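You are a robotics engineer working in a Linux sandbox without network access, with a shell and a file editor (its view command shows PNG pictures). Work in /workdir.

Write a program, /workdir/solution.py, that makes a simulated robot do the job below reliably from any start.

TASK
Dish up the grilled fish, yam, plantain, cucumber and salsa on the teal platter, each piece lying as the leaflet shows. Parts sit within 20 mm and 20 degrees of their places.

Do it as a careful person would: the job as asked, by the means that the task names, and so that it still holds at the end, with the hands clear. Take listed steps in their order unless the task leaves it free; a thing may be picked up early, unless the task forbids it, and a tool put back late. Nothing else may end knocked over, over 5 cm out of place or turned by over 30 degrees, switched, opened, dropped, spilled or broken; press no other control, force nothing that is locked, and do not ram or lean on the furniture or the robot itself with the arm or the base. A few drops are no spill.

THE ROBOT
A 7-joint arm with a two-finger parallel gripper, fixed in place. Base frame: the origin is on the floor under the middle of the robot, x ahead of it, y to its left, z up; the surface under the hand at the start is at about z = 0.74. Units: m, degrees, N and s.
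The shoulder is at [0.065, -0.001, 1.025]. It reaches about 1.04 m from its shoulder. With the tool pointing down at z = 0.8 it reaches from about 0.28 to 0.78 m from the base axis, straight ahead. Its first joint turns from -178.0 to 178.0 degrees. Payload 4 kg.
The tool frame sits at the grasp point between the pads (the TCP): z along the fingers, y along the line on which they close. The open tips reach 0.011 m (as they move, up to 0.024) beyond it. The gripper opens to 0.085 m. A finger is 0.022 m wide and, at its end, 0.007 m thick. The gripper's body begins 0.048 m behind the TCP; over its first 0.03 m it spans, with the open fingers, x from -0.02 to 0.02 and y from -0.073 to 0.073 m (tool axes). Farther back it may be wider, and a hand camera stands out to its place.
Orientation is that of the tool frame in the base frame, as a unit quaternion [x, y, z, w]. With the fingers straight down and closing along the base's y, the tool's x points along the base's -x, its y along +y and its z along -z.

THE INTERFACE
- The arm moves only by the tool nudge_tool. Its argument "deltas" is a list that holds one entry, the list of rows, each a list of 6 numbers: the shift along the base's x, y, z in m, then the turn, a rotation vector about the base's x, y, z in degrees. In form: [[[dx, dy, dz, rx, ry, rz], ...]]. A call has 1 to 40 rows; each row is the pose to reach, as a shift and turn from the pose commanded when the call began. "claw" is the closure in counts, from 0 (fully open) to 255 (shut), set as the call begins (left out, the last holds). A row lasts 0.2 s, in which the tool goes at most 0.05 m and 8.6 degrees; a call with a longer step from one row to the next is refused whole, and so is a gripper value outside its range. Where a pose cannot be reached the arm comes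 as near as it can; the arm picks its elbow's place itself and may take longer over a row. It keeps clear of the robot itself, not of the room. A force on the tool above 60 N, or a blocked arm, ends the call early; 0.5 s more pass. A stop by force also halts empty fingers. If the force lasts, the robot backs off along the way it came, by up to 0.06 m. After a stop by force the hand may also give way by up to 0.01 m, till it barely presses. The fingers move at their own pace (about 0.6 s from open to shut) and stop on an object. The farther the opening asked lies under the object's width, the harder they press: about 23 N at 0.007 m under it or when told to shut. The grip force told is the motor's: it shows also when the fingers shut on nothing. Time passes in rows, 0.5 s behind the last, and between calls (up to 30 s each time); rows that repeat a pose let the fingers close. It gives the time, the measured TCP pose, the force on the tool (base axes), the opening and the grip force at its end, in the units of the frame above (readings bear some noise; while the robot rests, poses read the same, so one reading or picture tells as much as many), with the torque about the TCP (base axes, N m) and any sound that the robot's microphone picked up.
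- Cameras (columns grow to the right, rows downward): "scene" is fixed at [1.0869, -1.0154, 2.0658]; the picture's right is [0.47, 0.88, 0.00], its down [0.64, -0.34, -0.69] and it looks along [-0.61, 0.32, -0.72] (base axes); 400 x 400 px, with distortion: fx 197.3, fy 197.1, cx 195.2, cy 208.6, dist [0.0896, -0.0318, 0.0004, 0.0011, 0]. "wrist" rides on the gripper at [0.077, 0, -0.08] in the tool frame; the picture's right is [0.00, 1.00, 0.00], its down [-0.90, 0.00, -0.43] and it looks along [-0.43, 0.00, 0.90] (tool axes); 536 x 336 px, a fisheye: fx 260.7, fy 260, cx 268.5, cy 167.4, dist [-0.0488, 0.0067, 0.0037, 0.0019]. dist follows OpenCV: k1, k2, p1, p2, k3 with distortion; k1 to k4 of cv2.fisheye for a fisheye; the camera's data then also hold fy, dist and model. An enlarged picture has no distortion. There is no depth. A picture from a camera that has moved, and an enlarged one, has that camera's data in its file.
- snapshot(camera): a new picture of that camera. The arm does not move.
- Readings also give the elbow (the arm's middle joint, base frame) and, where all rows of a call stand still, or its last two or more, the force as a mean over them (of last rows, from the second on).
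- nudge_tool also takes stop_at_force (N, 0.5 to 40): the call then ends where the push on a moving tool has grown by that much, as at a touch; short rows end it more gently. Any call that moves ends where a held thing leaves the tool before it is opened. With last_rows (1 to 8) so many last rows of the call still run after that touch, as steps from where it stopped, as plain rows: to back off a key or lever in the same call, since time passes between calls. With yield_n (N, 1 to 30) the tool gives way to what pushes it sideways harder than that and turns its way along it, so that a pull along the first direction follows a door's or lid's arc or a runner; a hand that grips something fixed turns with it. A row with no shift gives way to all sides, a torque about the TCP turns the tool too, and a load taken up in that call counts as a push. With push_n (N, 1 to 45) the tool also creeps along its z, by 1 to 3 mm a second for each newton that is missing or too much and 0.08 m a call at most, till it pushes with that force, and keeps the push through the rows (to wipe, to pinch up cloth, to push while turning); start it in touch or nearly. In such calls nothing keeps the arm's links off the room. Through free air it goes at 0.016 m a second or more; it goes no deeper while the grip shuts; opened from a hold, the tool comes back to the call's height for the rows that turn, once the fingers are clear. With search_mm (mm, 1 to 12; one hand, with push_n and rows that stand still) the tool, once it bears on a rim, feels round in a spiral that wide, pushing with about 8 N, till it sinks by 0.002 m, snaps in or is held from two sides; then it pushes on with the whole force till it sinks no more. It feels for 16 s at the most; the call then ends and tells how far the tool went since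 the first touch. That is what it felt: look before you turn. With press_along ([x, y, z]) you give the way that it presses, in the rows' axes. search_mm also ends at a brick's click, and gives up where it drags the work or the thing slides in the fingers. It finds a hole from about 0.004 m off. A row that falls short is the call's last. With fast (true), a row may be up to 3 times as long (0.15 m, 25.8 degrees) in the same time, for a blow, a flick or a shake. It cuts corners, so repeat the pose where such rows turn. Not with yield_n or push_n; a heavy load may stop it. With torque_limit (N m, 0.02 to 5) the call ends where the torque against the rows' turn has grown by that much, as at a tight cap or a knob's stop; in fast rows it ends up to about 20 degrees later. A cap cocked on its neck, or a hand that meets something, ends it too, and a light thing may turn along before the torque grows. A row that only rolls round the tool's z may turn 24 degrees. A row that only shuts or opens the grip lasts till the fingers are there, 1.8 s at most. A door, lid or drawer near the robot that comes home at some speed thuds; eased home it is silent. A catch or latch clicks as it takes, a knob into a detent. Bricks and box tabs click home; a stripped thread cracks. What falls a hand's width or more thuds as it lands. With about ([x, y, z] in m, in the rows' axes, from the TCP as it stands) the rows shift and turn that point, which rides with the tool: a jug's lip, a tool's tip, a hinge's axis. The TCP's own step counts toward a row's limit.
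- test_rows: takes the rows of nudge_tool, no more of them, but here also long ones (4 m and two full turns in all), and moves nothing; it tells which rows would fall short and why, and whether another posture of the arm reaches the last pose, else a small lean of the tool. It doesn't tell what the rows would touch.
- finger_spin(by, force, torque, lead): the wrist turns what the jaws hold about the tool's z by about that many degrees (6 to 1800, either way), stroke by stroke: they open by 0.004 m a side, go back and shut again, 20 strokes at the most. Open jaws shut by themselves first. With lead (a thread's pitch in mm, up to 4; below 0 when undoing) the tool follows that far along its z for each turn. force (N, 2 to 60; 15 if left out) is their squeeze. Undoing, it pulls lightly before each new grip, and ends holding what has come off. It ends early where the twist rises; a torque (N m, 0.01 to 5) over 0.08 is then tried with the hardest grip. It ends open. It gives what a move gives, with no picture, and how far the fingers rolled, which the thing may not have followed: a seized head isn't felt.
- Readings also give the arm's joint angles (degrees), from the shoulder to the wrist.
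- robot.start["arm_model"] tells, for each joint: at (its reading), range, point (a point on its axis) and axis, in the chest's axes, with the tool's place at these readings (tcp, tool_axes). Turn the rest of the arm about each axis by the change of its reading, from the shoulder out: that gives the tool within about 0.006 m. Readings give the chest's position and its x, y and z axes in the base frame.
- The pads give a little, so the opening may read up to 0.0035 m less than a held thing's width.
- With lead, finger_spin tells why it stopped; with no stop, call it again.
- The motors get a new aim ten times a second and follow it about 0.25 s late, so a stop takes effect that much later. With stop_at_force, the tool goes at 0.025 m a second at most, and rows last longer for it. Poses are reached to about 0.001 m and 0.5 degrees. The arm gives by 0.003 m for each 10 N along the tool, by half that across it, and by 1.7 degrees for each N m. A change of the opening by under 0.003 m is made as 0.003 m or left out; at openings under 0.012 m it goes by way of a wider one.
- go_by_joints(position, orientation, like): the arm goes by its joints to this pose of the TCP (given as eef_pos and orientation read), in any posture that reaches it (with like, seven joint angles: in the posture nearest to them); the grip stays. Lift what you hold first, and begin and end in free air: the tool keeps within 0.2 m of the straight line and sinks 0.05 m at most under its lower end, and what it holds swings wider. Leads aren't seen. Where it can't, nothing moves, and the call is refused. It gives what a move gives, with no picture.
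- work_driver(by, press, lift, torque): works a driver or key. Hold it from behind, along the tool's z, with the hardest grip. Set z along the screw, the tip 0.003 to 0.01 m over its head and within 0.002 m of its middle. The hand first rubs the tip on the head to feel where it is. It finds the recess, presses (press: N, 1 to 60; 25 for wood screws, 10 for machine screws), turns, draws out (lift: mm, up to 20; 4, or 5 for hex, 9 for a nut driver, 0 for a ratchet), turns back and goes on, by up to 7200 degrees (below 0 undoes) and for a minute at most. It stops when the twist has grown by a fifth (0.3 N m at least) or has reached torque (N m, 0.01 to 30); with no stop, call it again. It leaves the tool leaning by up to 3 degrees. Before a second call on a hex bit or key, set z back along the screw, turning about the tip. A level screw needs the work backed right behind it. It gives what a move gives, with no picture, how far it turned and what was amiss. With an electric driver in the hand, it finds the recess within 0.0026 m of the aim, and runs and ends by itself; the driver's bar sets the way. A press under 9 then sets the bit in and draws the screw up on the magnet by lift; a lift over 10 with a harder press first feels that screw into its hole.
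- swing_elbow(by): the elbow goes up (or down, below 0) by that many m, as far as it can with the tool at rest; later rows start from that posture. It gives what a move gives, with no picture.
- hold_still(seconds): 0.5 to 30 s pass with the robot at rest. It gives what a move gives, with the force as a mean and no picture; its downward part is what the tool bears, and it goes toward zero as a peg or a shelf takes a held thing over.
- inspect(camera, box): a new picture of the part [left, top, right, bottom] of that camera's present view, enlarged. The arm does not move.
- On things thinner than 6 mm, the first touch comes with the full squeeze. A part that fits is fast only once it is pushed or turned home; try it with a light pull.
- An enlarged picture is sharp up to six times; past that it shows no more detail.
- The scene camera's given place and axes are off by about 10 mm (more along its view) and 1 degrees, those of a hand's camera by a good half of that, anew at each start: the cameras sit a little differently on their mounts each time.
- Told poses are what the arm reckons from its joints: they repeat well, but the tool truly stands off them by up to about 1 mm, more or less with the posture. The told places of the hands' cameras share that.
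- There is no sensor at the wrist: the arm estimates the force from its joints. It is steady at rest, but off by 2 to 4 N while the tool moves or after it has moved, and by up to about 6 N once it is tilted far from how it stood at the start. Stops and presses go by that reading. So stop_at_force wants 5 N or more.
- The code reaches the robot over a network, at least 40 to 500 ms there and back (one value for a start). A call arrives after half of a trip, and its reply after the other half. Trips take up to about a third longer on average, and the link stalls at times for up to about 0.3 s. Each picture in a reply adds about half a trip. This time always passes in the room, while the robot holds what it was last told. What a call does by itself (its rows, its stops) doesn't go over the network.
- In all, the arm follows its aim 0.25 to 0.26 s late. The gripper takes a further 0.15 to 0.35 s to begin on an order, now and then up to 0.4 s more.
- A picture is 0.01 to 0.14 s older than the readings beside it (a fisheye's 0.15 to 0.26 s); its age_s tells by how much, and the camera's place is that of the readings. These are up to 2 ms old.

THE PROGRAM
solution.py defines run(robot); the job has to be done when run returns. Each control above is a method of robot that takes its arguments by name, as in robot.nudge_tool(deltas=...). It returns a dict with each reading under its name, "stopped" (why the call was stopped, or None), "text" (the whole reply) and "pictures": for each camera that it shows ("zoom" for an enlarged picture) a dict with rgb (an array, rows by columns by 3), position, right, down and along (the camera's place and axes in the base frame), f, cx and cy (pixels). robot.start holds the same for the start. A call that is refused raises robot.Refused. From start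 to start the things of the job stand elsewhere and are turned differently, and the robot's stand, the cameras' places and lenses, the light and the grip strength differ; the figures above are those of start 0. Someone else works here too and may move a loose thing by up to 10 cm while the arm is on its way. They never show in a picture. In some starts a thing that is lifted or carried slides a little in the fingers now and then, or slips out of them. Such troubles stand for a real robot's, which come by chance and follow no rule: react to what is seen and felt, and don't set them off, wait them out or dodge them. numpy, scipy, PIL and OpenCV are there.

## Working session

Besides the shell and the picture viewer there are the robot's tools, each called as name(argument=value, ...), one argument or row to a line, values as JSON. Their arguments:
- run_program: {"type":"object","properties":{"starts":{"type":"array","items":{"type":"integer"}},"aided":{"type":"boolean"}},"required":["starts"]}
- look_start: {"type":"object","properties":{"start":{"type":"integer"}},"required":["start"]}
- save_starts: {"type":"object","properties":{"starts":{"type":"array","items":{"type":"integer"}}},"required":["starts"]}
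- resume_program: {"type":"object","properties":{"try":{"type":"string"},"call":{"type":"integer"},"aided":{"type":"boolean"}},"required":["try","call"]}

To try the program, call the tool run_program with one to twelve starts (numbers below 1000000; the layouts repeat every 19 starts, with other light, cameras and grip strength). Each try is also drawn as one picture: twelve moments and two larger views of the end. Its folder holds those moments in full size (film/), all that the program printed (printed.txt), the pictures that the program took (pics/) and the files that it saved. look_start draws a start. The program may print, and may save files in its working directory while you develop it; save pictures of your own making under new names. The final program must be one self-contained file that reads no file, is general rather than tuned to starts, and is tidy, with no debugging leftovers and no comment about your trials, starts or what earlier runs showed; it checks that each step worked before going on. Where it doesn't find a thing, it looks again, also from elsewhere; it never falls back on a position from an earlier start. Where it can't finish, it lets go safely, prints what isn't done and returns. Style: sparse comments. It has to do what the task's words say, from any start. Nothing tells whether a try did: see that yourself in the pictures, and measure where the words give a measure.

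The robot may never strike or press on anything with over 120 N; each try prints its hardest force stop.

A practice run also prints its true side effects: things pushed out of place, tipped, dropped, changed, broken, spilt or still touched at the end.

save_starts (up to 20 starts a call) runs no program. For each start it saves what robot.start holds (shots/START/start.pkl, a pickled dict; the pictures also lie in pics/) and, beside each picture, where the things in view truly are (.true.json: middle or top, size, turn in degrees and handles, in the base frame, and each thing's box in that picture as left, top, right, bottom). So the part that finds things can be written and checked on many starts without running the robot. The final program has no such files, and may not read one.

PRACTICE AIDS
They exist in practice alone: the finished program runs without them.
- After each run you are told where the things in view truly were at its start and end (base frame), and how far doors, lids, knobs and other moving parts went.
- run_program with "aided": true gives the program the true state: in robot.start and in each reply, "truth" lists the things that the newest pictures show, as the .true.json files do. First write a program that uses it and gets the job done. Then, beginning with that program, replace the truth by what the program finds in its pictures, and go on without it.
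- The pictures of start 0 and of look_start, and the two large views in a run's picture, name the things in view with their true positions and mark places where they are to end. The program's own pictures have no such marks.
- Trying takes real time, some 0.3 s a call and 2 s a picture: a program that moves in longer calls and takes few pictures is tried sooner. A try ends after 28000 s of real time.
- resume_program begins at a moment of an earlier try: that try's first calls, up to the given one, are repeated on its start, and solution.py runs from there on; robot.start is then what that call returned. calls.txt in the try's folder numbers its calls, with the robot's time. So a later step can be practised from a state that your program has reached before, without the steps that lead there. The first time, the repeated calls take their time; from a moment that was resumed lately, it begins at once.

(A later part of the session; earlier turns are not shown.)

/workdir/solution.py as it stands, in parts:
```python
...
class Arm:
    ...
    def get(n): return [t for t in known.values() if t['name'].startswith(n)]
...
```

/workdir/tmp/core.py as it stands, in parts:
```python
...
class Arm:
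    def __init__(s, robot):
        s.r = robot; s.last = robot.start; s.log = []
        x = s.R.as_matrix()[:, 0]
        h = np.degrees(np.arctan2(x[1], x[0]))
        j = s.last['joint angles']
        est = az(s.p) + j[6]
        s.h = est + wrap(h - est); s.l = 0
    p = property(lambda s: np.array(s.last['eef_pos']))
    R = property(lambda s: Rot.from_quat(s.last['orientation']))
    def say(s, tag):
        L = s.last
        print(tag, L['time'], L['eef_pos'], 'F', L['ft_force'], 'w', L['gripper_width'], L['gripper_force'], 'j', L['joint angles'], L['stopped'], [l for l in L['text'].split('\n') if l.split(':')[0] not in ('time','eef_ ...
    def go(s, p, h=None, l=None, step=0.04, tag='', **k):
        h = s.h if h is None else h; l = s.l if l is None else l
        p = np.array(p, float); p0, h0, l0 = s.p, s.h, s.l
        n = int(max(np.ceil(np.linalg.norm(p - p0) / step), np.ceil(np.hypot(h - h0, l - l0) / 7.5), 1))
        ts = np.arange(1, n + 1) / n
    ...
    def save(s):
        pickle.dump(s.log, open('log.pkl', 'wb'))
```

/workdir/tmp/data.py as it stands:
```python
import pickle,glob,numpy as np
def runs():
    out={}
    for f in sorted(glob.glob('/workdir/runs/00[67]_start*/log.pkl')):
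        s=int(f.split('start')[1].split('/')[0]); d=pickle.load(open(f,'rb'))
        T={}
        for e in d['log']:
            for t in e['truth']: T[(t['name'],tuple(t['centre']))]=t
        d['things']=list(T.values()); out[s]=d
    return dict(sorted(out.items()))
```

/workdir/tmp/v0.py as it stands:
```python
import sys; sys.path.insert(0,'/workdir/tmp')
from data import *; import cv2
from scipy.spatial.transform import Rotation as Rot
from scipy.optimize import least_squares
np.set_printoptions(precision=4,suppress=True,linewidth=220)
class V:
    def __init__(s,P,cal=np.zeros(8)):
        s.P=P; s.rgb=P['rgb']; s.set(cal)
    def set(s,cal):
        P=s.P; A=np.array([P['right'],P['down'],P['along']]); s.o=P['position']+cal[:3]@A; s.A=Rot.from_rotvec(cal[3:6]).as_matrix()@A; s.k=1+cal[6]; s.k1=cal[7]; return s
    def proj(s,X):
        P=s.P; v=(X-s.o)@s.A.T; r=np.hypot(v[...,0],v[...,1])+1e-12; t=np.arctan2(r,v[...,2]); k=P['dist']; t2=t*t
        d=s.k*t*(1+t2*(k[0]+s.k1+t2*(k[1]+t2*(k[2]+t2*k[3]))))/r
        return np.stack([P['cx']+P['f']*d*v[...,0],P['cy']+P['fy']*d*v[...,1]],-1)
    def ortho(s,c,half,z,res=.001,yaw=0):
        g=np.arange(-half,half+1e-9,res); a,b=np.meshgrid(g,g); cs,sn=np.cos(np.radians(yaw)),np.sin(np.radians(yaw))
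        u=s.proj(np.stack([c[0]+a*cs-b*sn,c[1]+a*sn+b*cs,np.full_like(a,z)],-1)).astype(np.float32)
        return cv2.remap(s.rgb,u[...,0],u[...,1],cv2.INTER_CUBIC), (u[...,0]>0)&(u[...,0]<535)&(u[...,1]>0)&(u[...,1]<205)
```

```bash
cd /workdir/tmp; cat > shp.py <<'E'
from v0 import *
from PIL import Image
D=runs(); cals=pickle.load(open('cals.pkl','rb'))
def stack(k,half,z,res,maxoff,rel=True):
    out=[]
    for s,d in D.items():
        for e in d['log']:
            if e['tag']=='leafz': continue
            v=V(e['pic'],cals[s])
            for t in d['things']:
                if not t['name'].startswith(k): continue
                zz=t['foot_top_z'][0]+z
                if np.linalg.norm(v.o[:2]-t['centre'][:2])>maxoff*(v.o[2]-zz) or (rel and v.o[2]>1.17): continue
                o,ok=v.ortho(t['centre'],half,zz,res,t['yaw']); o=o.astype(np.float32); o[~ok]=np.nan; out.append(o)
    print(k,len(out)); return np.nan_to_num(np.nanmedian(out,0)).astype(np.uint8)
W=Image.new('RGB',(1500,840))
ims=dict(teal=stack('teal',.2,.017,.001,.5,False),fish=stack('gril',.1,.009,.0005,.5),white=stack('white',.17,.012,.001,.6,False),red=stack('red',.17,.012,.001,.6,False))
x=0
for k,im in ims.items(): W.paste(Image.fromarray(im),(x,0)); x+=im.shape[1]
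x=0
for k,z in (('salsa',.042),('cucu',.016),('plan',.017),('yam',.018)):
    im=stack(k,.04,z,.00022,.35); ims[k]=im; W.paste(Image.fromarray(im),(x,420)); x+=im.shape[1]
W.save('l.png'); pickle.dump(ims,open('ims.pkl','wb'))
f=lambda im:np.log(im.astype(float)+8)
t=f(ims['teal']); a=t[...,0]-t[...,1]
print('platter x',a[200,372:388].round(2),a[200,13:29].round(2)); print('platter y',a[327:343,200].round(2)); print('diag',[round(a[200+135-i,200+180-i],2) for i in range(5,20)])
print('ring',ims['teal'][200,275:355,1])
for k in('white','red'):
    t=f(ims[k]); a=t[...,1]-t[...,2]; print(k,a[170,275:290].round(2),a[318:332,170].round(2),[round(a[170+155-i,170+112-i],2) for i in range(0,12)])
t=f(ims['fish']); a=t[...,1]-t[...,2]; m=(a>0.3)|(t[...,0]-t[...,1]<0.62)
print([(round((x-200)/2),float(m[200:275,x].cumprod().sum()/2),float(m[125:201,x][::-1].cumprod().sum()/2)) for x in range(22,380,16)])
print('pot',ims['salsa'][182,270:330:3].tolist())
rows={}
for s,d in D.items():
    for e in d['log']:
        if e['tag']=='leafz': continue
        v=V(e['pic'],cals[s])
        for t in d['things']:
            k=t['name'][:4]
            if k=='fish' or np.linalg.norm(v.o[:2]-t['centre'][:2])>1.0*(v.o[2]-.75): continue
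            c=np.array(t['centre'][:2]); z=t['foot_top_z'][1]; ya=np.radians(t['yaw'])
            P=[(k,c)] if k not in('teal','whit','red ') else [(k,c+np.array([np.cos(ya+q),np.sin(ya+q)])*.085) for q in (0,1.57,3.14)]
            if k=='teal': P+=[('wood',c+np.array([np.cos(ya-1.57),np.sin(ya-1.57)])*.16)]
            for k,c in P:
                o,ok=v.ortho(c,.01,z,.002)
                if ok.all():
                    q=np.median(f(o).reshape(-1,3),0); rows.setdefault(k,[]).append([q[0]-q[1],q[1]-q[2],np.exp(q.max())-8])
for k,r in rows.items(): print(k,len(r),*np.percentile(r,[1,10,50,90,99],axis=0).T.round(2))
E
python3 shp.py 2>&1 | grep -v -i warn
```

```text
  print(k,len(out)); return np.nan_to_num(np.nanmedian(out,0)).astype(np.uint8)
teal 54
gril 60
white 89
red 70
salsa 1
cucu 34
plan 73
yam 91
platter x [-0.17 -0.15 -0.12 -0.06 -0.05  0.02  0.05  0.09  0.08  0.09  0.14  0.16  0.18  0.18  0.16  0.16] [ 0.19  0.18  0.17  0.15  0.18  0.15  0.08  0.09  0.06  0.   -0.02 -0.06 -0.07 -0.23 -0.18 -0.17]
platter y [-0.2  -0.19 -0.17 -0.17 -0.11 -0.05  0.02  0.06  0.13  0.17  0.19  0.2   0.2   0.21  0.22  0.22]
diag [np.float64(0.21), np.float64(0.22), np.float64(0.23), np.float64(0.2), np.float64(0.19), np.float64(0.18), np.float64(0.18), np.float64(0.16), np.float64(0.15), np.float64(0.13), np.float64(0.02), np.float64(0.03), np.float64(-0.11), np.float64(-0.23), np.float64(-0.26)]
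ring [ 86  83  82  89  87  81  81  84  84  88  90  91  90  90  90  91  93  95  95  93  94  95  97  97  96  95  96  97 101 103 103 103 103 103 104 105 105 104 104 105 106 106 106 106 106 106 105 104 103 103 102 102 103 104
 104 104 104 104 104  97  82  66  56  48  52  68  81  94 101 101 101 100  98  96  94  93  90  86  83  83]
white [0.1  0.11 0.12 0.1  0.12 0.13 0.12 0.18 0.22 0.29 0.32 0.34 0.33 0.32 0.33] [0.09 0.1  0.11 0.11 0.12 0.12 0.13 0.18 0.29 0.31 0.34 0.34 0.34 0.35] [np.float64(0.37), np.float64(0.36), np.float64(0.34), np.float64(0.34), np.float64(0.28), np.float64(0.22), np.float64(0.16), np.float64(0.14), np.float64(0.13), np.float64(0.11), np.float64(0.1), np.float64(0.09)]
red [0.25 0.26 0.33 0.36 0.36 0.19 0.2  0.23 0.22 0.23 0.24 0.25 0.25 0.25 0.26] [0.17 0.2  0.21 0.24 0.28 0.3  0.28 0.25 0.33 0.32 0.34 0.36 0.37 0.35] [np.float64(0.36), np.float64(0.34), np.float64(0.32), np.float64(0.31), np.float64(0.3), np.float64(0.26), np.float64(0.31), np.float64(0.36), np.float64(0.3), np.float64(0.29), np.float64(0.26), np.float64(0.23)]
[(-89, 0.0, 0.0), (-81, 10.5, 8.5), (-73, 16.0, 15.0), (-65, 20.5, 19.0), (-57, 24.0, 23.5), (-49, 25.5, 26.5), (-41, 28.0, 27.5), (-33, 29.5, 28.0), (-25, 30.0, 29.5), (-17, 30.0, 30.0), (-9, 30.0, 29.5), (-1, 29.0, 28.0), (7, 27.5, 27.0), (15, 25.5, 25.0), (23, 23.5, 23.0), (31, 18.0, 18.5), (39, 15.0, 15.5), (47, 11.0, 11.5), (55, 9.5, 9.5), (63, 12.0, 9.5), (71, 16.5, 13.5), (79, 19.0, 19.0), (87, 19.0, 3.5)]
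pot [[118, 26, 13], [117, 30, 16], [119, 38, 22], [120, 49, 31], [121, 57, 38], [120, 60, 40], [112, 53, 34], [103, 42, 25], [92, 32, 17], [89, 36, 22], [100, 57, 42], [117, 86, 70], [132, 109, 92], [145, 128, 111], [155, 139, 122], [157, 140, 124], [147, 126, 109], [127, 99, 84], [111, 78, 64], [97, 58, 46]]
Traceback (most recent call last):
  File "/workdir/tmp/shp.py", line 41, in <module>
    c=np.array(t['centre'][:2]); z=t['foot_top_z'][1]; ya=np.radians(t['yaw'])
                                   ~^^^^^^^^^^^^^^
KeyError: 'foot_top_z'
```

View /workdir/tmp/l.png

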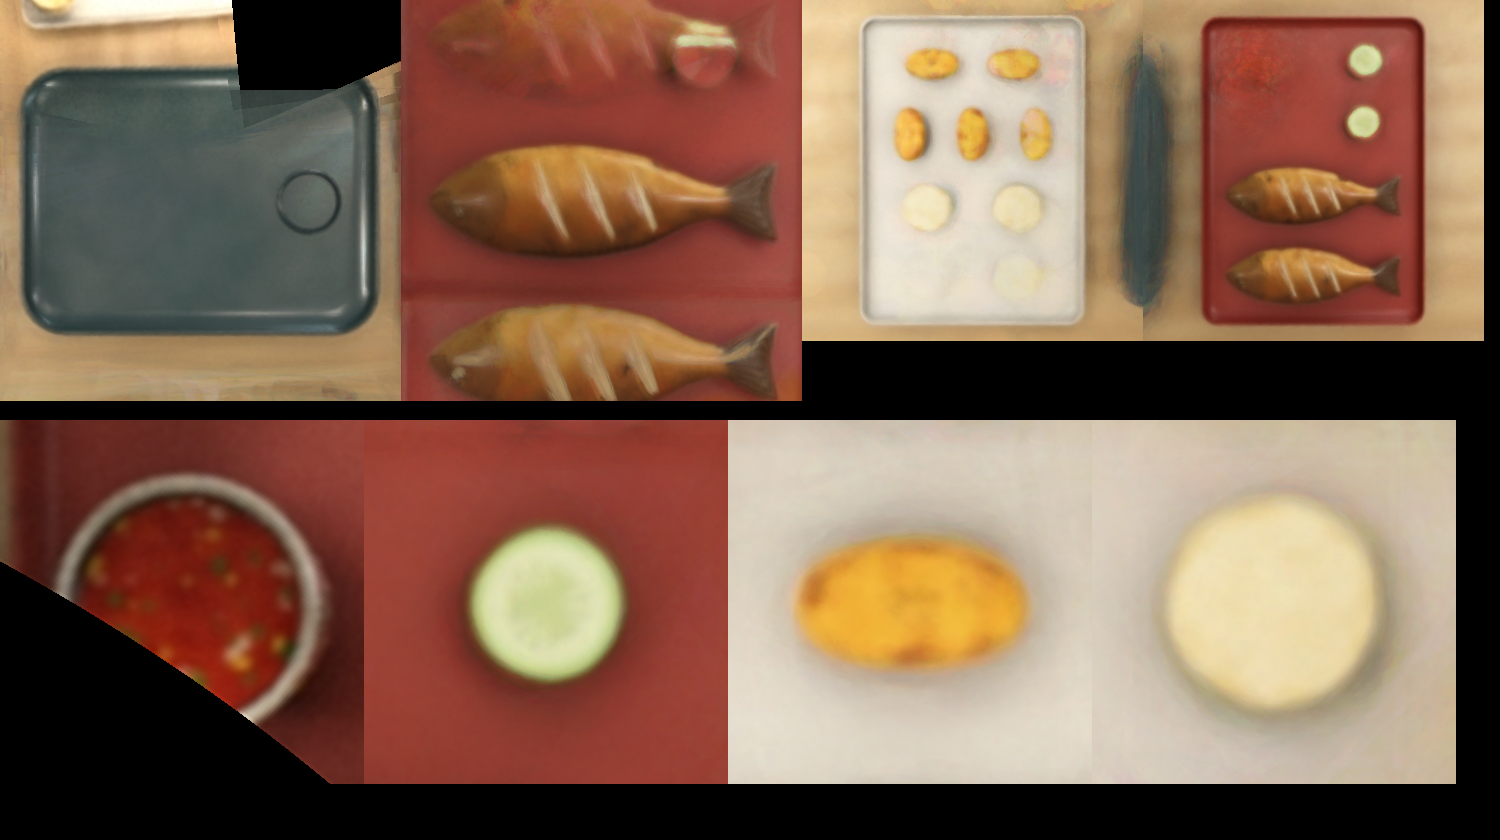

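```bash
cd /workdir/tmp; python3 - <<'E' 2>&1 | grep -v -i warn
s=open('shp.py').read()
head=s[:s.index("W=Image.new")]; tail=s[s.index("rows={}"):].replace("if k=='fish' or","if k=='fish' or 'foot_top_z' not in t or")
exec(head); f=lambda im:np.log(im.astype(float)+8)
print({t['name'] for d in D.values() for t in d['things']})
exec(tail)
im=stack('teal',.2,.008,.0005,.5,False)[...,1].astype(np.float32)
best=min((np.mean(cv2.remap(im,(400+2*(x+r*np.cos(np.arange(0,6.28,.1))))[None].astype(np.float32),(400+2*(y+r*np.sin(np.arange(0,6.28,.1))))[None].astype(np.float32),1)),x,y,r) for x in np.arange(106,120,.5) for y in np.arange(-3,3,.5) for r in np.arange(28,36,.5)); print(best)
E
```

```text
{'cucumber slice', 'yam slice', 'white tray', 'teal platter', 'grilled fish', 'red tray', 'plantain slice', 'salsa pot', 'orange napkin', 'fish platter leaflet'}
yam  380 [-0.02  0.    0.06  0.1   0.11] [0.11 0.16 0.23 0.28 0.32] [175.16 206.   242.   255.   255.  ]
plan 286 [0.03 0.15 0.28 0.36 0.41] [0.14 0.49 0.98 1.27 1.43] [160.85 200.   240.   255.   255.  ]
whit 273 [-0.06  0.    0.03  0.06  0.09] [0.   0.02 0.08 0.14 0.21] [133.96 190.   228.   255.   255.  ]
teal 116 [-0.26 -0.18 -0.12 -0.03  0.02] [-0.05 -0.02  0.04  0.06  0.08] [ 61.15  67.5   89.5  134.   207.8 ]
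gril 178 [0.25 0.32 0.38 0.45 0.51] [0.36 0.48 0.6  0.73 0.79] [121.08 136.7  157.5  187.6  222.76]
red  260 [0.2  0.28 0.46 0.85 0.95] [-0.02  0.07  0.18  0.66  0.79] [ 97.59 129.9  172.   217.3  246.82]
cucu 142 [-0.11 -0.03 -0.01  0.01  0.01] [0.02 0.13 0.26 0.31 0.36] [192.82 206.   227.   253.8  255.  ]
sals 47 [0.26 0.56 1.16 1.33 1.4 ] [0.08 0.14 0.48 0.7  0.81] [134.28 171.6  194.   227.2  253.54]
wood 10 [0.08 0.09 0.18 0.23 0.23] [0.22 0.23 0.31 0.37 0.38] [145.72 152.2  208.5  242.   250.1 ]
teal 54
(np.float32(57.828712), np.float64(111.0), np.float64(1.0), np.float64(30.0))
```

```bash
mkdir -p /workdir/src; cd /workdir/src; cat > a_model.py <<'E'
"""Dish up fish, salsa, cucumber, plantain and yam on the teal platter as the leaflet shows.

Lengths are in m and angles in degrees. A pose on the table is (x, y, yaw).
"""
from dataclasses import dataclass

import cv2
import numpy as np
from scipy.optimize import least_squares
from scipy.spatial.transform import Rotation

TABLE_Z = 0.74
RING = (0.112, 0.0)

# The leaflet's steps, in the platter's frame: x toward the ring. A fish's x runs from head to tail.
RECIPE = (
    [("fish", (-0.061, y, 0.0)) for y in (0.0355, -0.0355)]
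    + [("salsa", (*RING, 0.0))]
    + [("cucumber", (0.066, y, 0.0)) for y in (0.047, -0.047)]
    + [("plantain", (x, -0.094, 52.0)) for x in (-0.118, -0.059, 0.0, 0.059, 0.118)]
    + [("yam", (x, 0.092, 0.0)) for x in (-0.1065, -0.0355, 0.0355, 0.1065)]
)


def wrap(angle, period=360.0):
    return (angle + period / 2) % period - period / 2


def unit(angle):
    return np.stack([np.cos(np.radians(angle)), np.sin(np.radians(angle))], -1)


def turned(points, yaw):
    c, s = unit(yaw)
    return np.asarray(points, float) @ np.array([[c, s], [-s, c]])


def to_world(pose, points):
    return turned(points, pose[2]) + pose[:2]


def to_local(pose, points):
    return turned(np.asarray(points) - pose[:2], -pose[2])


def at_height(points, z):
    points = np.asarray(points, float)
    return np.concatenate([points, np.broadcast_to(z, points.shape[:-1])[..., None]], -1)


def resampled(corners, spacing):
    loop = np.vstack([corners, corners[:1]])
    along = np.r_[0, np.cumsum(np.linalg.norm(np.diff(loop, axis=0), axis=1))]
    stops = np.linspace(0, along[-1], 4 * int(along[-1] / spacing / 4), endpoint=False)
    return np.c_[np.interp(stops, along, loop[:, 0]), np.interp(stops, along, loop[:, 1])]


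def oval(length, width):
    return resampled(unit(np.arange(0, 360, 3)) * [length / 2, width / 2], 0.003)


def rounded_box(length, width, radius):
    arcs = [np.sign(unit(a + 45)) * [length / 2 - radius, width / 2 - radius]
            + radius * unit(np.arange(a, a + 91, 10)) for a in (0, 90, 180, 270)]
    return resampled(np.vstack(arcs), 0.006)


def fish_outline():
    x = [87.5, 79, 66, 56, 46, 34, 20, 3, -17, -35, -52, -66, -78, -84, -87.5]
    y = [19.5, 18, 11.5, 7.5, 9.5, 15.5, 22, 26.5, 28.5, 27.5, 24, 18.5, 11, 5.5, 0]
    side = np.c_[x, y] / 1000
    return resampled(np.vstack([side, side[-2::-1] * [1, -1], [[0.083, 0]]]), 0.004)


def normals(outline):
    tangent = np.roll(outline, -1, 0) - np.roll(outline, 1, 0)
    return tangent[:, ::-1] * [1, -1] / np.linalg.norm(tangent, axis=1, keepdims=True)


@dataclass
class Shape:
    outline: np.ndarray
    height: float
    edge_z: float          # height of the outline that the camera sees
    period: float          # turn after which it looks the same; 0 if round
    floor: float = 0.0     # dishes: height of the floor
    width: float = 0.0     # food: between the pads
    grip_x: float = 0.0
    tip_z: float = 0.003   # food: height of the fingertips in the grip


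FOOD = {
    "fish": Shape(fish_outline(), 0.023, 0.010, 360, width=0.056, grip_x=-0.015),
    "salsa": Shape(oval(0.058, 0.058), 0.042, 0.042, 0, width=0.0575, tip_z=0.019),
    "cucumber": Shape(oval(0.034, 0.034), 0.016, 0.016, 0, width=0.033),
    "plantain": Shape(oval(0.052, 0.029), 0.017, 0.016, 180, width=0.029),
    "yam": Shape(oval(0.046, 0.046), 0.018, 0.017, 0, width=0.046),
}
DISHES = {
    "platter": Shape(rounded_box(0.358, 0.268, 0.042), 0.018, 0.016, 180, floor=0.006),
    "white tray": Shape(rounded_box(0.225, 0.310, 0.018), 0.013, 0.012, 180, floor=0.004),
    "red tray": Shape(rounded_box(0.225, 0.310, 0.018), 0.013, 0.012, 180, floor=0.004),
}
SHAPES = {**FOOD, **DISHES}
LEAFLET = (0.42, 0.193, 0.265)  # width, depth and height; its pose is that of its front edge


def inside(outline, point):
    """Distance of the point from the outline, positive within."""
    return cv2.pointPolygonTest(outline.astype(np.float32), tuple(map(float, point)), True)


E
cat > b_vision.py <<'E'
# ---------------------------------------------------------------- seeing

def tip_reach(opening):
    """How far the fingertips stand beyond the TCP."""
    return np.sqrt(0.057 ** 2 - (opening / 2 - 0.005) ** 2) - 0.032


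def sample(image, pixels):
    flat = pixels.reshape(-1, pixels.shape[-2], 2).astype(np.float32)
    found = cv2.remap(image, flat, None, cv2.INTER_LINEAR)
    return found.reshape(pixels.shape[:-1] + image.shape[2:])


class View:
    """A picture of the hand's camera. The mount corrects its told place: shift and turn."""

    def __init__(self, picture, reading, mount):
        self.picture = picture
        self.rgb = np.ascontiguousarray(picture["rgb"][..., :3])
        self.tool_at = np.array(reading["eef_pos"])
        self.tool_axes = Rotation.from_quat(reading["orientation"]).as_matrix()
        self.opening = reading["gripper_width"]
        self.aim(mount)

    def aim(self, mount):
        told = np.array([self.picture[axis] for axis in ("right", "down", "along")])
        self.origin = self.picture["position"] + mount[:3] @ told
        self.axes = Rotation.from_rotvec(mount[3:6]).as_matrix() @ told

    def project(self, points):
        lens = self.picture
        ray = (points - self.origin) @ self.axes.T
        across = np.hypot(ray[..., 0], ray[..., 1]) + 1e-12
        angle = np.minimum(np.arctan2(across, ray[..., 2]), 1.4)
        bent = angle * np.polyval([*lens["dist"][::-1], 1], angle ** 2) / across
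        return ray[..., :2] * bent[..., None] * [lens["f"], lens["fy"]] + [lens["cx"], lens["cy"]]

    def sees(self, points, pixels=None):
        """Which points lie in the picture and not behind the gripper."""
        pixels = self.project(points) if pixels is None else pixels
        rows, columns = self.rgb.shape[:2]
        x, y = pixels[..., 0] - columns / 2, pixels[..., 1] - rows / 2
        seen = (np.hypot(x, y) < columns / 2 - 8) & (np.abs(y) < rows / 2 - 3)
        eye = (self.origin - self.tool_at) @ self.tool_axes
        ray = (points - self.origin) @ self.tool_axes
        for face in (0.014, -0.012):
            scale = (face - eye[0]) / np.minimum(ray[..., 0], -1e-6)
            side = np.abs(eye[1] + scale * ray[..., 1]) - self.opening / 2
            behind = tip_reach(self.opening) - eye[2] - scale * ray[..., 2]
            finger = (behind > -0.004) & (side > -0.003) & (side < 0.016 + 0.6 * behind)
            seen &= ~(finger | (behind > 0.045))
        return seen


class Plan:
    """A square of a level plane as a view shows it, from straight above."""

    def __init__(self, view, centre, half, z, cell):
        steps = np.arange(-round(half / cell), round(half / cell) + 1) * cell
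        self.corner, self.cell = np.asarray(centre[:2]) + steps[0], cell
        points = at_height(np.stack(np.meshgrid(steps, steps), -1) + centre[:2], z)
        pixels = view.project(points)
        self.seen = view.sees(points, pixels)
        self.grain = abs(view.origin[2] - z) / view.picture["f"]
        blur = max(0.4, 0.45 * cell / self.grain)
        self.rgb = sample(cv2.GaussianBlur(view.rgb.astype(np.float32), (0, 0), blur), pixels)

    def cells(self, points):
        return (points - self.corner) / self.cell

    def edges(self, lightness, faint):
        """Edge strength (0 to 1) times the doubled direction, as two channels."""
        spread = max(0.0009, 0.55 * self.grain)
        lab = cv2.cvtColor(self.rgb / 255, cv2.COLOR_RGB2Lab) * np.float32([lightness, 1, 1])
        lab = cv2.GaussianBlur(lab, (0, 0), spread / self.cell) * (spread / self.cell / 8)
        gx, gy = cv2.Sobel(lab, -1, 1, 0), cv2.Sobel(lab, -1, 0, 1)
        xx, yy, xy = (gx * gx).sum(2), (gy * gy).sum(2), (gx * gy).sum(2)
        strength = np.sqrt(xx + yy) + 1e-6
        seen = cv2.erode(self.seen.astype(np.uint8), np.ones((3, 3)))
        return np.dstack([xx - yy, 2 * xy]) * (seen / (strength * (strength + faint)))[..., None]


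def tints(rgb):
    """Redness, yellowness and brightness."""
    logs = np.log(rgb + 8)
    return logs[..., 0] - logs[..., 1], logs[..., 1] - logs[..., 2], rgb.max(-1)


def doubled(directions):
    x, y = directions[..., 0], directions[..., 1]
    return np.stack([x * x - y * y, 2 * x * y], -1)


def fit_outline(view, kind, pose, base, spans):
    """Lay a shape that stands at height base onto the edges near pose.

    Gives the pose, how well the edges follow it (0 to 1) and the share of it that is in view.
    """
    shape, pose = SHAPES[kind], np.array(pose, float)
    z = base + shape.edge_z
    size = np.linalg.norm(shape.outline, axis=1).max()
    dish = kind in DISHES
    plan = Plan(view, pose, size + 1.5 * spans[0] + 0.02, z, 0.0015 if dish else 0.001)
    field = plan.edges(0, 1.5) if dish else plan.edges(0.6, 0.6)
    points, outward = shape.outline, normals(shape.outline)
    shift = np.zeros_like(points)
    if kind == "salsa":
        points, outward = np.vstack([points, 0.87 * points]), np.vstack([outward, outward])
        shift = np.zeros_like(points)
    elif kind in ("plantain", "yam"):
        # The foot shows on the side that faces the camera.
        toward = (view.origin[:2] - pose[:2]) * (shape.edge_z - 0.001) / (view.origin[2] - base)
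        near = turned(outward, pose[2]) @ toward > 0.3 * np.linalg.norm(toward)
        points, outward = np.vstack([points, points[near]]), np.vstack([outward, outward[near]])
        shift = np.vstack([shift, np.tile(toward, (near.sum(), 1))])
    seen = view.sees(at_height(to_world(pose, points) + shift, z))
    if seen.mean() < 0.1:
        return pose, 0.0, seen.mean()
    points, outward, shift = points[seen], outward[seen], shift[seen]
    grid = np.linspace(-1, 1, 9)
    moves = np.stack(np.meshgrid(grid, grid), -1).reshape(-1, 2)
    first = pose.copy()
    for span in spans:
        trials = []
        for turn in grid * np.degrees(span / size) if shape.period else [0.0]:
            places = pose[:2] + span * moves
            cells = plan.cells(turned(points, pose[2] + turn) + shift + places[:, None])
            match = (sample(field, cells) * doubled(turned(outward, pose[2] + turn))).sum(-1).mean(-1)
            merit = match - 2 * np.linalg.norm(places - first[:2], axis=1) * dish
            best = np.argmax(merit)
            trials.append((merit[best], match[best], *places[best], pose[2] + turn))
        _, score, *pose = max(trials)
        pose = np.array(pose)
    return pose, score, seen.mean()


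def colour_of(view, kind, pose, base):
    """Median tints within a piece and around it."""
    shape = FOOD[kind]
    within = np.vstack([shape.outline * share for share in (0.25, 0.45, 0.65)])
    around = shape.outline + 0.008 * normals(shape.outline)
    found = []
    for points in (within, around):
        points = at_height(to_world(pose, points), base + shape.edge_z)
        rgb = sample(view.rgb, view.project(points)[None])[0].astype(np.float32)
        found.append(np.median(tints(rgb), axis=1))
    return found


def could_be(kind, red, yellow, bright):
    if kind == "fish":
        return (red > 0.15) & (red < 0.65) & (yellow > 0.2) & (yellow < 1.1) & (bright > 45)
    if kind == "salsa":
        return (red > 0.25) & (bright > 70)
    if kind == "cucumber":
        return (red < 0.07) & (yellow - red > 0.02) & (bright > 100)
    if kind == "plantain":
        return (red < 0.6) & (yellow > 0.4) & (bright > 100)
    return (red > -0.1) & (red < 0.18) & (yellow > 0.04) & (yellow < 0.48) & (bright > 110)


def stamp(points, values, radius):
    """A correlation kernel with these values at these cells."""
    kernel = np.zeros((2 * radius + 1, 2 * radius + 1), np.float32)
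    cells = np.round(points).astype(int) + radius
    np.add.at(kernel, (cells[:, 1], cells[:, 0]), values)
    return kernel


def correlate(image, kernel):
    return cv2.filter2D(np.float32(image), -1, kernel, borderType=cv2.BORDER_CONSTANT)


def candidates(view, kind, centre, half, base):
    """Rough poses at which edges and colour suggest a piece of this kind."""
    shape = FOOD[kind]
    cell = 0.003 if kind == "fish" else 0.002
    plan = Plan(view, centre, half, base + shape.edge_z, cell)
    field = plan.edges(0.6, 0.6)
    colour = could_be(kind, *tints(plan.rgb)) & plan.seen
    colour = cv2.blur(np.float32(colour), (round(0.02 / cell),) * 2) > 0.45
    radius = int(np.linalg.norm(shape.outline, axis=1).max() / cell) + 2
    yaws = np.arange(0, shape.period or 1, 6 if kind == "fish" else 15)
    scores = []
    for yaw in yaws:
        cells = turned(shape.outline, yaw) / cell
        weights = doubled(turned(normals(shape.outline), yaw)) / len(cells)
        scores.append(sum(correlate(field[..., i], stamp(cells, weights[:, i], radius)) for i in (0, 1)))
    best = np.max(scores, 0) * colour
    peaks = np.argwhere((best == cv2.dilate(best, np.ones((11, 11)))) & (best > 0.25))
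    peaks = sorted(map(tuple, peaks), key=lambda peak: -best[peak])[:14]
    return [np.r_[plan.corner + cell * np.array(peak[::-1]), yaws[np.argmax([s[peak] for s in scores])]]
            for peak in peaks]


E
cat > /workdir/tmp/lib.py <<'E'
import glob,sys,types
src=''.join(open(f).read() for f in sorted(glob.glob('/workdir/src/[a-z]_*.py')))
open('/workdir/tmp/sol.py','w').write(src)
sys.path.insert(0,'/workdir/tmp')
from sol import *
from data import *
np.set_printoptions(precision=3,suppress=True,linewidth=220)
KIND={'grilled fish':'fish','salsa pot':'salsa','cucumber slice':'cucumber','plantain slice':'plantain','yam slice':'yam','teal platter':'platter','white tray':'white tray','red tray':'red tray'}
def mkview(e,cal): return View(e['pic'],dict(eef_pos=e['p'],orientation=e['q'],gripper_width=e['w']),cal)
E
cd /workdir/tmp; cat > det.py <<'E'
from lib import *; import time
D=runs(); cals=pickle.load(open('cals.pkl','rb')); rows=[]; miss={}; t0=time.time()
for s,d in D.items():
    for i,e in enumerate(d['log']):
        if e['tag'] in('leafz','leaf'): continue
        v=mkview(e,cals[s]); h=v.origin[2]-.76; c=v.origin+v.axes[2]*h/-v.axes[2,2]
        for k in FOOD:
            T=[t for t in d['things'] if KIND.get(t['name'])==k]; hit=set()
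            for p in candidates(v,k,c,1.1*h,.744):
                p,sc,sh=fit_outline(v,k,p,.744,(.008,.003,.001))
                w,a=colour_of(v,k,p,.744)
                ds=[np.linalg.norm(p[:2]-t['centre'][:2]) for t in T]; j=int(np.argmin(ds))
                da=wrap(p[2]-T[j]['yaw'],SHAPES[k].period) if SHAPES[k].period else 0
                ok=ds[j]<.012 and abs(da)<20
                if ok: hit.add(j)
                rows.append(dict(s=s,i=i,k=k,p=p,sc=sc,sh=sh,w=w,a=a,ok=ok,d=ds[j],da=da,h=h,off=np.linalg.norm(p[:2]-v.origin[:2])/h,true=T[j]))
            for j,t in enumerate(T):
                P=at_height(to_world(np.r_[t['centre'][:2],t['yaw']],SHAPES[k].outline),.76)
                if v.sees(P).mean()>.9 and np.linalg.norm(t['centre'][:2]-v.origin[:2])<1.0*h:
                    miss.setdefault(k,[]).append((j not in hit,s,i,t['centre']))
print(time.time()-t0)
pickle.dump(rows,open('rows.pkl','wb'))
for k in FOOD:
    print(k,len(miss[k]),'missed',[m[1:3] for m in miss[k] if m[0]])
    R=[r for r in rows if r['k']==k and r['sh']>.75 and r['off']<1.1]
    for lo in (0,1):
        G=[r for r in R if r['ok'] and (r['h']<.3)==lo]
        print('  near' if lo else '  far',len(G),'score',np.percentile([r['sc'] for r in G],[0,2,10,50]),'err',np.percentile([r['d']*1e3 for r in G],[50,90,100]),'ang',np.percentile([abs(r['da']) for r in G],[50,90,100]))
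    print('  false',np.sort([r['sc'] for r in R if not r['ok']])[::-1][:12])
E
python3 det.py
```

```text
254.9104769229889
fish 174 missed []
  far 107 score [0.655 0.69  0.715 0.765] err [1.425 2.942 4.097] ang [0.284 0.512 1.242]
  near 78 score [0.669 0.71  0.742 0.793] err [1.611 3.103 6.63 ] ang [0.284 0.971 1.882]
  false [0.622 0.581 0.573 0.563 0.552 0.55  0.549 0.547 0.547 0.545 0.544 0.543]
salsa 74 missed []
  far 35 score [0.692 0.695 0.73  0.826] err [1.35  4.351 6.451] ang [0. 0. 0.]
  near 45 score [0.637 0.721 0.804 0.883] err [ 3.091  5.977 11.263] ang [0. 0. 0.]
  false [0.713 0.709 0.699 0.673 0.655 0.649 0.644 0.641 0.636 0.636 0.634 0.633]
cucumber 167 missed []
  far 93 score [0.708 0.754 0.832 0.872] err [1.265 3.22  5.356] ang [0. 0. 0.]
  near 95 score [0.846 0.861 0.915 0.937] err [1.169 3.01  7.071] ang [0. 0. 0.]
  false [0.708 0.645 0.634 0.628 0.627 0.623 0.622 0.621 0.621 0.621 0.613 0.612]
plantain 406 missed [(0, 1), (0, 1), (5, 1), (5, 1), (7, 1), (8, 1), (8, 1), (8, 10), (9, 1), (9, 1), (9, 10), (12, 12), (18, 1)]
  far 156 score [0.461 0.71  0.766 0.872] err [1.241 2.911 8.419] ang [ 0.979  3.285 18.556]
  near 305 score [0.514 0.67  0.786 0.857] err [ 1.359  3.058 10.604] ang [ 1.102  2.825 14.449]
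  false [0.683 0.66  0.612 0.611 0.604 0.599 0.594 0.586 0.585 0.584 0.583 0.583]
yam 394 missed []
  far 203 score [0.432 0.474 0.647 0.71 ] err [ 2.204  5.914 11.082] ang [0. 0. 0.]
  near 247 score [0.495 0.624 0.688 0.774] err [ 1.496  4.737 11.72 ] ang [0. 0. 0.]
  false [0.686 0.676 0.676 0.673 0.669 0.665 0.657 0.656 0.651 0.651 0.649 0.649]
```

```bash
cd /workdir/tmp; cat > show.py <<'E'
from lib import *
from PIL import Image
D=runs(); cals=pickle.load(open('cals.pkl','rb')); rows=pickle.load(open('rows.pkl','rb'))
def tile(r):
    v=mkview(D[r['s']]['log'][r['i']],cals[r['s']]); sh=SHAPES[r['k']]; half=.11 if r['k']=='fish' else .05
    P=Plan(v,r['p'],half,.744+sh.edge_z,half/50); im=P.rgb.astype(np.uint8).copy()
    for q in P.cells(to_world(r['p'],sh.outline))[::2]: im[int(round(q[1])),int(round(q[0]))]=(0,0,255)
    cv2.putText(im,'%d.%d %.2f'%(r['s'],r['i'],r['sc']),(0,10),0,.38,(255,0,255)); return im
out=[]
for k in FOOD:
    R=[r for r in rows if r['k']==k and r['sh']>.75 and r['off']<1.1 and could_be(k,*r['w'])]
    F=sorted([r for r in R if not r['ok']],key=lambda r:-r['sc'])[:7]; G=sorted([r for r in R if r['ok']],key=lambda r:r['sc'])[:4]; H=sorted([r for r in R if r['ok']],key=lambda r:-r['d'])[:4]
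    F+=[G[0]]*(7-len(F))
    out.append(np.hstack([tile(r) for r in F+G+H]))
Image.fromarray(np.vstack(out)).save('l.png')
E
python3 show.py
```

```text
(no output)
```

View /workdir/tmp/l.png

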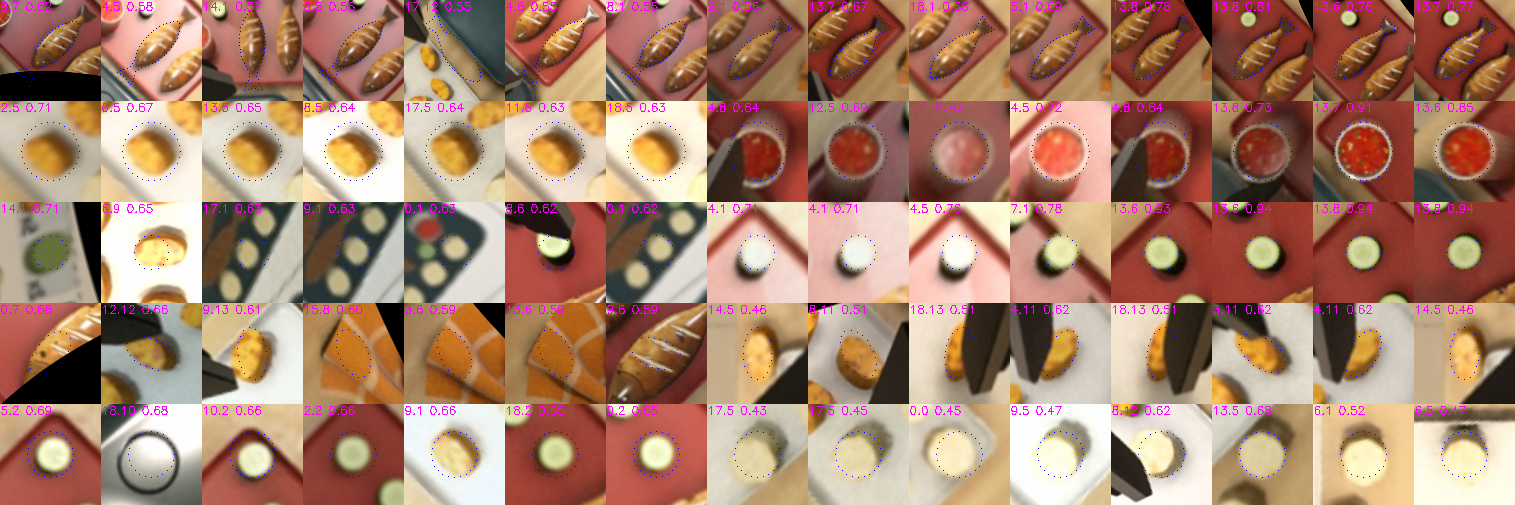

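```bash
cd /workdir/tmp; cat > cal1.py <<'E'
from v0 import *
import lib
D=runs(); cals=pickle.load(open('cals.pkl','rb')); rows=pickle.load(open('rows.pkl','rb')); new={}
for s,d in D.items():
    obs=[]
    for r in rows:
        if r['s']==s and r['ok'] and r['sh']>.95 and r['sc']>.72 and r['off']<1.0:
            v=V(d['log'][r['i']]['pic'],cals[s]); ez=lib.SHAPES[r['k']].edge_z; p=np.r_[r['p'][:2],.744+ez]
            obs.append((v,np.r_[r['true']['centre'][:2],r['true']['foot_top_z'][0]+ez],v.proj(p),np.linalg.norm(v.o-p)))
    def res(x,n):
        x=np.r_[x,np.zeros(8-len(x))]
        return np.concatenate([(v.set(x).proj(X)-u)*dd/.26 for v,X,u,dd in obs])
    o=[least_squares(res,cals[s][:n],args=(n,),loss='soft_l1',f_scale=.7,x_scale=.01) for n in (6,7,8)]
    print(s,len(obs),(o[0].x[:3]*1e3).round(1),np.degrees(o[0].x[3:]).round(2),[round(float(np.sqrt(np.mean(np.minimum(r.fun**2,9)))),2) for r in o],'f',o[1].x[6].round(4),'tz',(o[1].x[2]*1e3).round(1),o[2].x[6:])
    new[s]=np.r_[o[1].x,0]
pickle.dump(new,open('cals7.pkl','wb'))
E
python3 cal1.py
```

```text
0 60 [ 2.8 -1.6  0.4] [0.29 0.03 0.44] [0.56, 0.56, 0.56] f 0.0006 tz 0.1 [0.    0.001]
1 58 [ 5.5 -2.  -4.4] [0.82 0.1  0.4 ] [0.83, 0.81, 0.81] f 0.0033 tz -5.8 [-0.001  0.007]
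2 56 [3.9 1.9 0.6] [0.36 0.07 0.41] [0.68, 0.68, 0.68] f 0.0023 tz -0.4 [ 0.003 -0.002]
3 61 [ 3.  -0.1 -3.8] [-0.44  0.2  -0.09] [0.64, 0.64, 0.64] f 0.0013 tz -4.4 [ 0.002 -0.   ]
4 57 [  0.7   2.1 -17.2] [ 0.12  0.12 -0.02] [0.7, 0.69, 0.69] f 0.0027 tz -18.4 [0.002 0.002]
5 57 [-1.5  0.2  5.6] [ 0.44  0.01 -0.54] [0.53, 0.53, 0.52] f 0.0005 tz 5.3 [-0.003  0.006]
6 65 [ 4.  -3.1 -4.4] [0.45 0.22 0.1 ] [0.81, 0.77, 0.76] f 0.0047 tz -6.6 [ 0.007 -0.005]
7 66 [-0.8 -2.1 -8.5] [-0.13  0.1   0.08] [0.81, 0.81, 0.81] f -0.0009 tz -8.1 [-0.004  0.005]
8 54 [-7.4 -3.3  4. ] [-0.4  -0.43 -0.03] [0.64, 0.64, 0.62] f 0.0 tz 4.0 [ 0.007 -0.012]
9 51 [1.5 1.9 1.4] [ 0.17 -0.29 -0.14] [0.87, 0.86, 0.86] f 0.0021 tz 0.5 [ 0.003 -0.001]
10 52 [-1.3  0.9 -3.9] [ 0.06  0.07 -0.78] [0.74, 0.73, 0.72] f 0.0025 tz -5.1 [ 0.005 -0.004]
11 59 [-0.2 -4.5  9.6] [ 0.45 -0.49  0.82] [0.62, 0.62, 0.62] f -0.0003 tz 9.7 [ 0.    -0.001]
12 61 [-2.7 -1.1 -1. ] [0.33 0.1  0.26] [0.72, 0.68, 0.68] f 0.0063 tz -3.7 [ 0.007 -0.002]
13 62 [ 0.5 -2.2  0.7] [0.43 0.46 0.19] [1.33, 1.32, 1.32] f 0.0032 tz -0.8 [ 0.004 -0.002]
14 49 [-2.7  2.7  5.7] [-0.09 -0.02 -0.14] [0.87, 0.87, 0.87] f 0.0013 tz 5.1 [0.001 0.001]
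15 67 [  5.2  -0.7 -11.3] [-0.17 -0.84  0.36] [0.74, 0.74, 0.72] f 0.0004 tz -11.5 [ 0.008 -0.01 ]
17 69 [-3.8 -3.8  9.5] [-0.23 -0.29  0.02] [0.8, 0.77, 0.77] f 0.0048 tz 7.3 [0.001 0.005]
18 50 [ 4.6 -1.2 -2.7] [-0.13  0.14 -0.26] [0.91, 0.91, 0.9] f 0.0021 tz -3.6 [-0.001  0.005]
```

```bash
cd /workdir/tmp; python3 - <<'E'
import pickle,numpy as np
from v0 import *
import lib
D=runs(); cals=pickle.load(open('cals.pkl','rb')); rows=pickle.load(open('rows.pkl','rb')); new={}
for s,d in D.items():
    obs=[]
    for r in rows:
        if r['s']==s and r['ok'] and r['sh']>.95 and r['sc']>.72 and r['off']<1.0:
            v=V(d['log'][r['i']]['pic'],cals[s]); ez=lib.SHAPES[r['k']].edge_z; p=np.r_[r['p'][:2],.744+ez]
            obs.append((v,np.r_[r['true']['centre'][:2],r['true']['foot_top_z'][0]+ez],v.proj(p),np.linalg.norm(v.o-p),r))
    res=lambda x:np.concatenate([(v.set(np.r_[x,0,0]).proj(X)-u)*dd/.26 for v,X,u,dd,r in obs])
    o=least_squares(res,cals[s][:6],loss='soft_l1',f_scale=.7,x_scale=.01); new[s]=np.r_[o.x,0,0]
    if s==13:
        f=o.fun.reshape(-1,2); I=np.array([q[4]['i'] for q in obs])
        for i in np.unique(I): print(i,(I==i).sum(),f[I==i].mean(0).round(1),f[I==i].std(0).round(1),d['log'][i]['pic']['age_s'],end=' | ')
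pickle.dump(new,open('cals.pkl','wb'))
E
echo; grep -n "snapshot" -B1 ../runs/007_start13/calls.txt | head -8
cat > tune.py <<'E'
from lib import *; import sol,sys
from multiprocessing import Pool
cv2.setNumThreads(1)
D=runs(); cals=pickle.load(open('cals.pkl','rb')); rows=pickle.load(open('rows.pkl','rb'))
R=[r for r in rows if r['sh']>.85 and r['off']<.85 and (r['ok'] or (r['sc']>.45 and could_be(r['k'],*r['w']) and r['d']>.02))]
R=[r for r in R if r['ok'] or min(np.linalg.norm(r['p'][:2]-t['centre'][:2])-(.25 if 'leaf' in t['name'] else .03) for t in D[r['s']]['things'] if t['name'] not in('teal platter','white tray','red tray','orange napkin'))>0]
def mk(L,faint,kk,rad):
    def edges(self,lightness,f0):
        spread=max(0.0009,0.55*self.grain)
        lab=cv2.cvtColor(self.rgb/255,cv2.COLOR_RGB2Lab)*np.float32([L,1,1])
        lab=cv2.GaussianBlur(lab,(0,0),spread/self.cell)*(spread/self.cell/8)
        gx,gy=cv2.Sobel(lab,-1,1,0),cv2.Sobel(lab,-1,0,1)
        xx,yy,xy=(gx*gx).sum(2),(gy*gy).sum(2),(gx*gy).sum(2)
        st=np.sqrt(xx+yy)+1e-6
        seen=cv2.erode(self.seen.astype(np.uint8),np.ones((3,3)))
        near=cv2.GaussianBlur(st,(0,0),rad/self.cell)
        if kk>0: g=st/(st+faint+kk*near)*(1+kk*.5)
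        else: g=np.maximum(st+kk*near,0); g=g/(g+faint)
        return np.dstack([xx-yy,2*xy])*(seen*g/st**2)[...,None]
    return edges
def go(cfg):
    sol.Plan.edges=mk(*cfg); out={}; V={}
    for r in R:
        if r['k']=='fish': continue
        key=(r['s'],r['i'])
        if key not in V: V={key:mkview(D[r['s']]['log'][r['i']],cals[r['s']])}
        base=r['true']['foot_top_z'][0] if r['ok'] else .744
        p,sc,sh=fit_outline(V[key],r['k'],r['p'],base,(.006,.002,.0008))
        out.setdefault(r['k'],[]).append((r['ok'],sc,np.linalg.norm(p[:2]-r['true']['centre'][:2])*1e3))
    s=str(cfg)
    for k,a in out.items():
        a=np.array(a); g=a[a[:,0]>0]; f=np.sort(a[a[:,0]==0][:,1])[::-1]
        s+='\n   %-9s true %s false %s err %s'%(k,np.percentile(g[:,1],[0,2,10,50]),f[[0,min(2,len(f)-1),min(9,len(f)-1)]],np.percentile(g[:,2],[50,90,99]))
    return s
if __name__=='__main__':
    print(len(R))
    with Pool(2) as P:
        for s in P.map(go,[(.6,.6,0,.004),(.6,.3,2,.004),(.6,.3,-.8,.003),(.35,.25,-.8,.003),(.6,.25,-1,.003),(1,.4,-1,.004)]): print(s)
E
time python3 tune.py
```

```text
0 8 [ 0.  -1.5] [0.4 0.4] 0.231 | 1 3 [-0.4  0.2] [0.2 0.5] 0.23 | 2 5 [0.2 1.7] [0.3 0.4] 0.232 | 5 8 [0.1 0.6] [0.5 0.6] 0.235 | 6 4 [1.1 2.3] [0.6 0.5] 0.233 | 7 4 [2.2 0.8] [0.6 1.3] 0.215 | 8 5 [-0.2  2.4] [0.7 0.5] 0.233 | 9 7 [-0.1 -2.5] [0.4 0.4] 0.221 | 10 7 [ 0.  -2.1] [0.4 0.3] 0.244 | 11 3 [-1.1 -0.3] [0.5 0.2] 0.224 | 12 6 [-0.2  0.5] [0.2 0.4] 0.212 | 13 2 [-0.8 -0.6] [0. 0.] 0.227 | 
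2-2 5.4 s nudge_tool
3:3 5.6 s snapshot
4-4 8.3 s nudge_tool
5:5 8.6 s snapshot
6-6 11.4 s nudge_tool
7:7 11.7 s snapshot
8-8 14.1 s nudge_tool
9:9 14.4 s snapshot
1363
(0.6, 0.6, 0, 0.004)
   plantain  true [0.669 0.743 0.808 0.875] false [0.582 0.556 0.534] err [0.738 1.653 2.801]
   yam       true [0.591 0.648 0.686 0.763] false [0.518 0.502 0.451] err [0.908 1.858 3.739]
   cucumber  true [0.718 0.844 0.911 0.932] false [0.621 0.476 0.476] err [0.805 1.767 2.728]
   salsa     true [0.694 0.705 0.762 0.862] false [0.627 0.588 0.491] err [1.381 3.312 4.353]
(0.6, 0.3, 2, 0.004)
   plantain  true [0.599 0.66  0.739 0.821] false [0.529 0.511 0.47 ] err [0.701 1.561 2.656]
   yam       true [0.534 0.625 0.672 0.754] false [0.502 0.472 0.432] err [0.915 1.855 3.405]
   cucumber  true [0.682 0.768 0.857 0.96 ] false [0.603 0.494 0.494] err [0.803 1.767 2.793]
   salsa     true [0.584 0.596 0.646 0.723] false [0.517 0.491 0.427] err [1.363 3.431 4.504]
(0.6, 0.3, -0.8, 0.003)
   plantain  true [0.607 0.685 0.747 0.835] false [0.483 0.472 0.453] err [0.734 1.645 2.747]
   yam       true [0.404 0.545 0.61  0.709] false [0.429 0.417 0.266] err [0.902 1.837 4.45 ]
   cucumber  true [0.656 0.799 0.899 0.93 ] false [0.43  0.305 0.305] err [0.837 1.767 2.728]
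   salsa     true [0.548 0.564 0.596 0.712] false [0.411 0.382 0.338] err [1.463 3.796 5.148]
(0.35, 0.25, -0.8, 0.003)
   plantain  true [0.588 0.686 0.746 0.848] false [0.524 0.491 0.476] err [0.768 1.605 2.747]
   yam       true [0.403 0.523 0.578 0.703] false [0.401 0.387 0.262] err [0.912 1.805 3.853]
   cucumber  true [0.665 0.792 0.889 0.928] false [0.406 0.301 0.301] err [0.984 1.732 3.069]
   salsa     true [0.519 0.539 0.582 0.669] false [0.392 0.379 0.348] err [1.738 3.841 5.211]
(0.6, 0.25, -1, 0.003)
   plantain  true [0.515 0.584 0.664 0.766] false [0.449 0.425 0.385] err [0.754 1.578 3.046]
   yam       true [0.332 0.446 0.537 0.638] false [0.389 0.367 0.126] err [0.862 1.804 5.384]
   cucumber  true [0.565 0.729 0.875 0.926] false [0.168 0.163 0.163] err [0.822 1.778 2.697]
   salsa     true [0.401 0.429 0.468 0.609] false [0.309 0.288 0.264] err [1.639 3.232 4.868]
(1, 0.4, -1, 0.004)
   plantain  true [0.484 0.573 0.658 0.765] false [0.428 0.417 0.393] err [0.731 1.551 2.97 ]
   yam       true [0.343 0.452 0.539 0.636] false [0.408 0.386 0.153] err [0.862 1.815 5.134]
   cucumber  true [0.588 0.763 0.896 0.933] false [0.214 0.163 0.163] err [0.795 1.864 2.839]
   salsa     true [0.439 0.465 0.512 0.68 ] false [0.328 0.308 0.274] err [1.42  3.094 4.447]
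real	0m20.553s
user	0m39.829s
sys	0m0.227s
```

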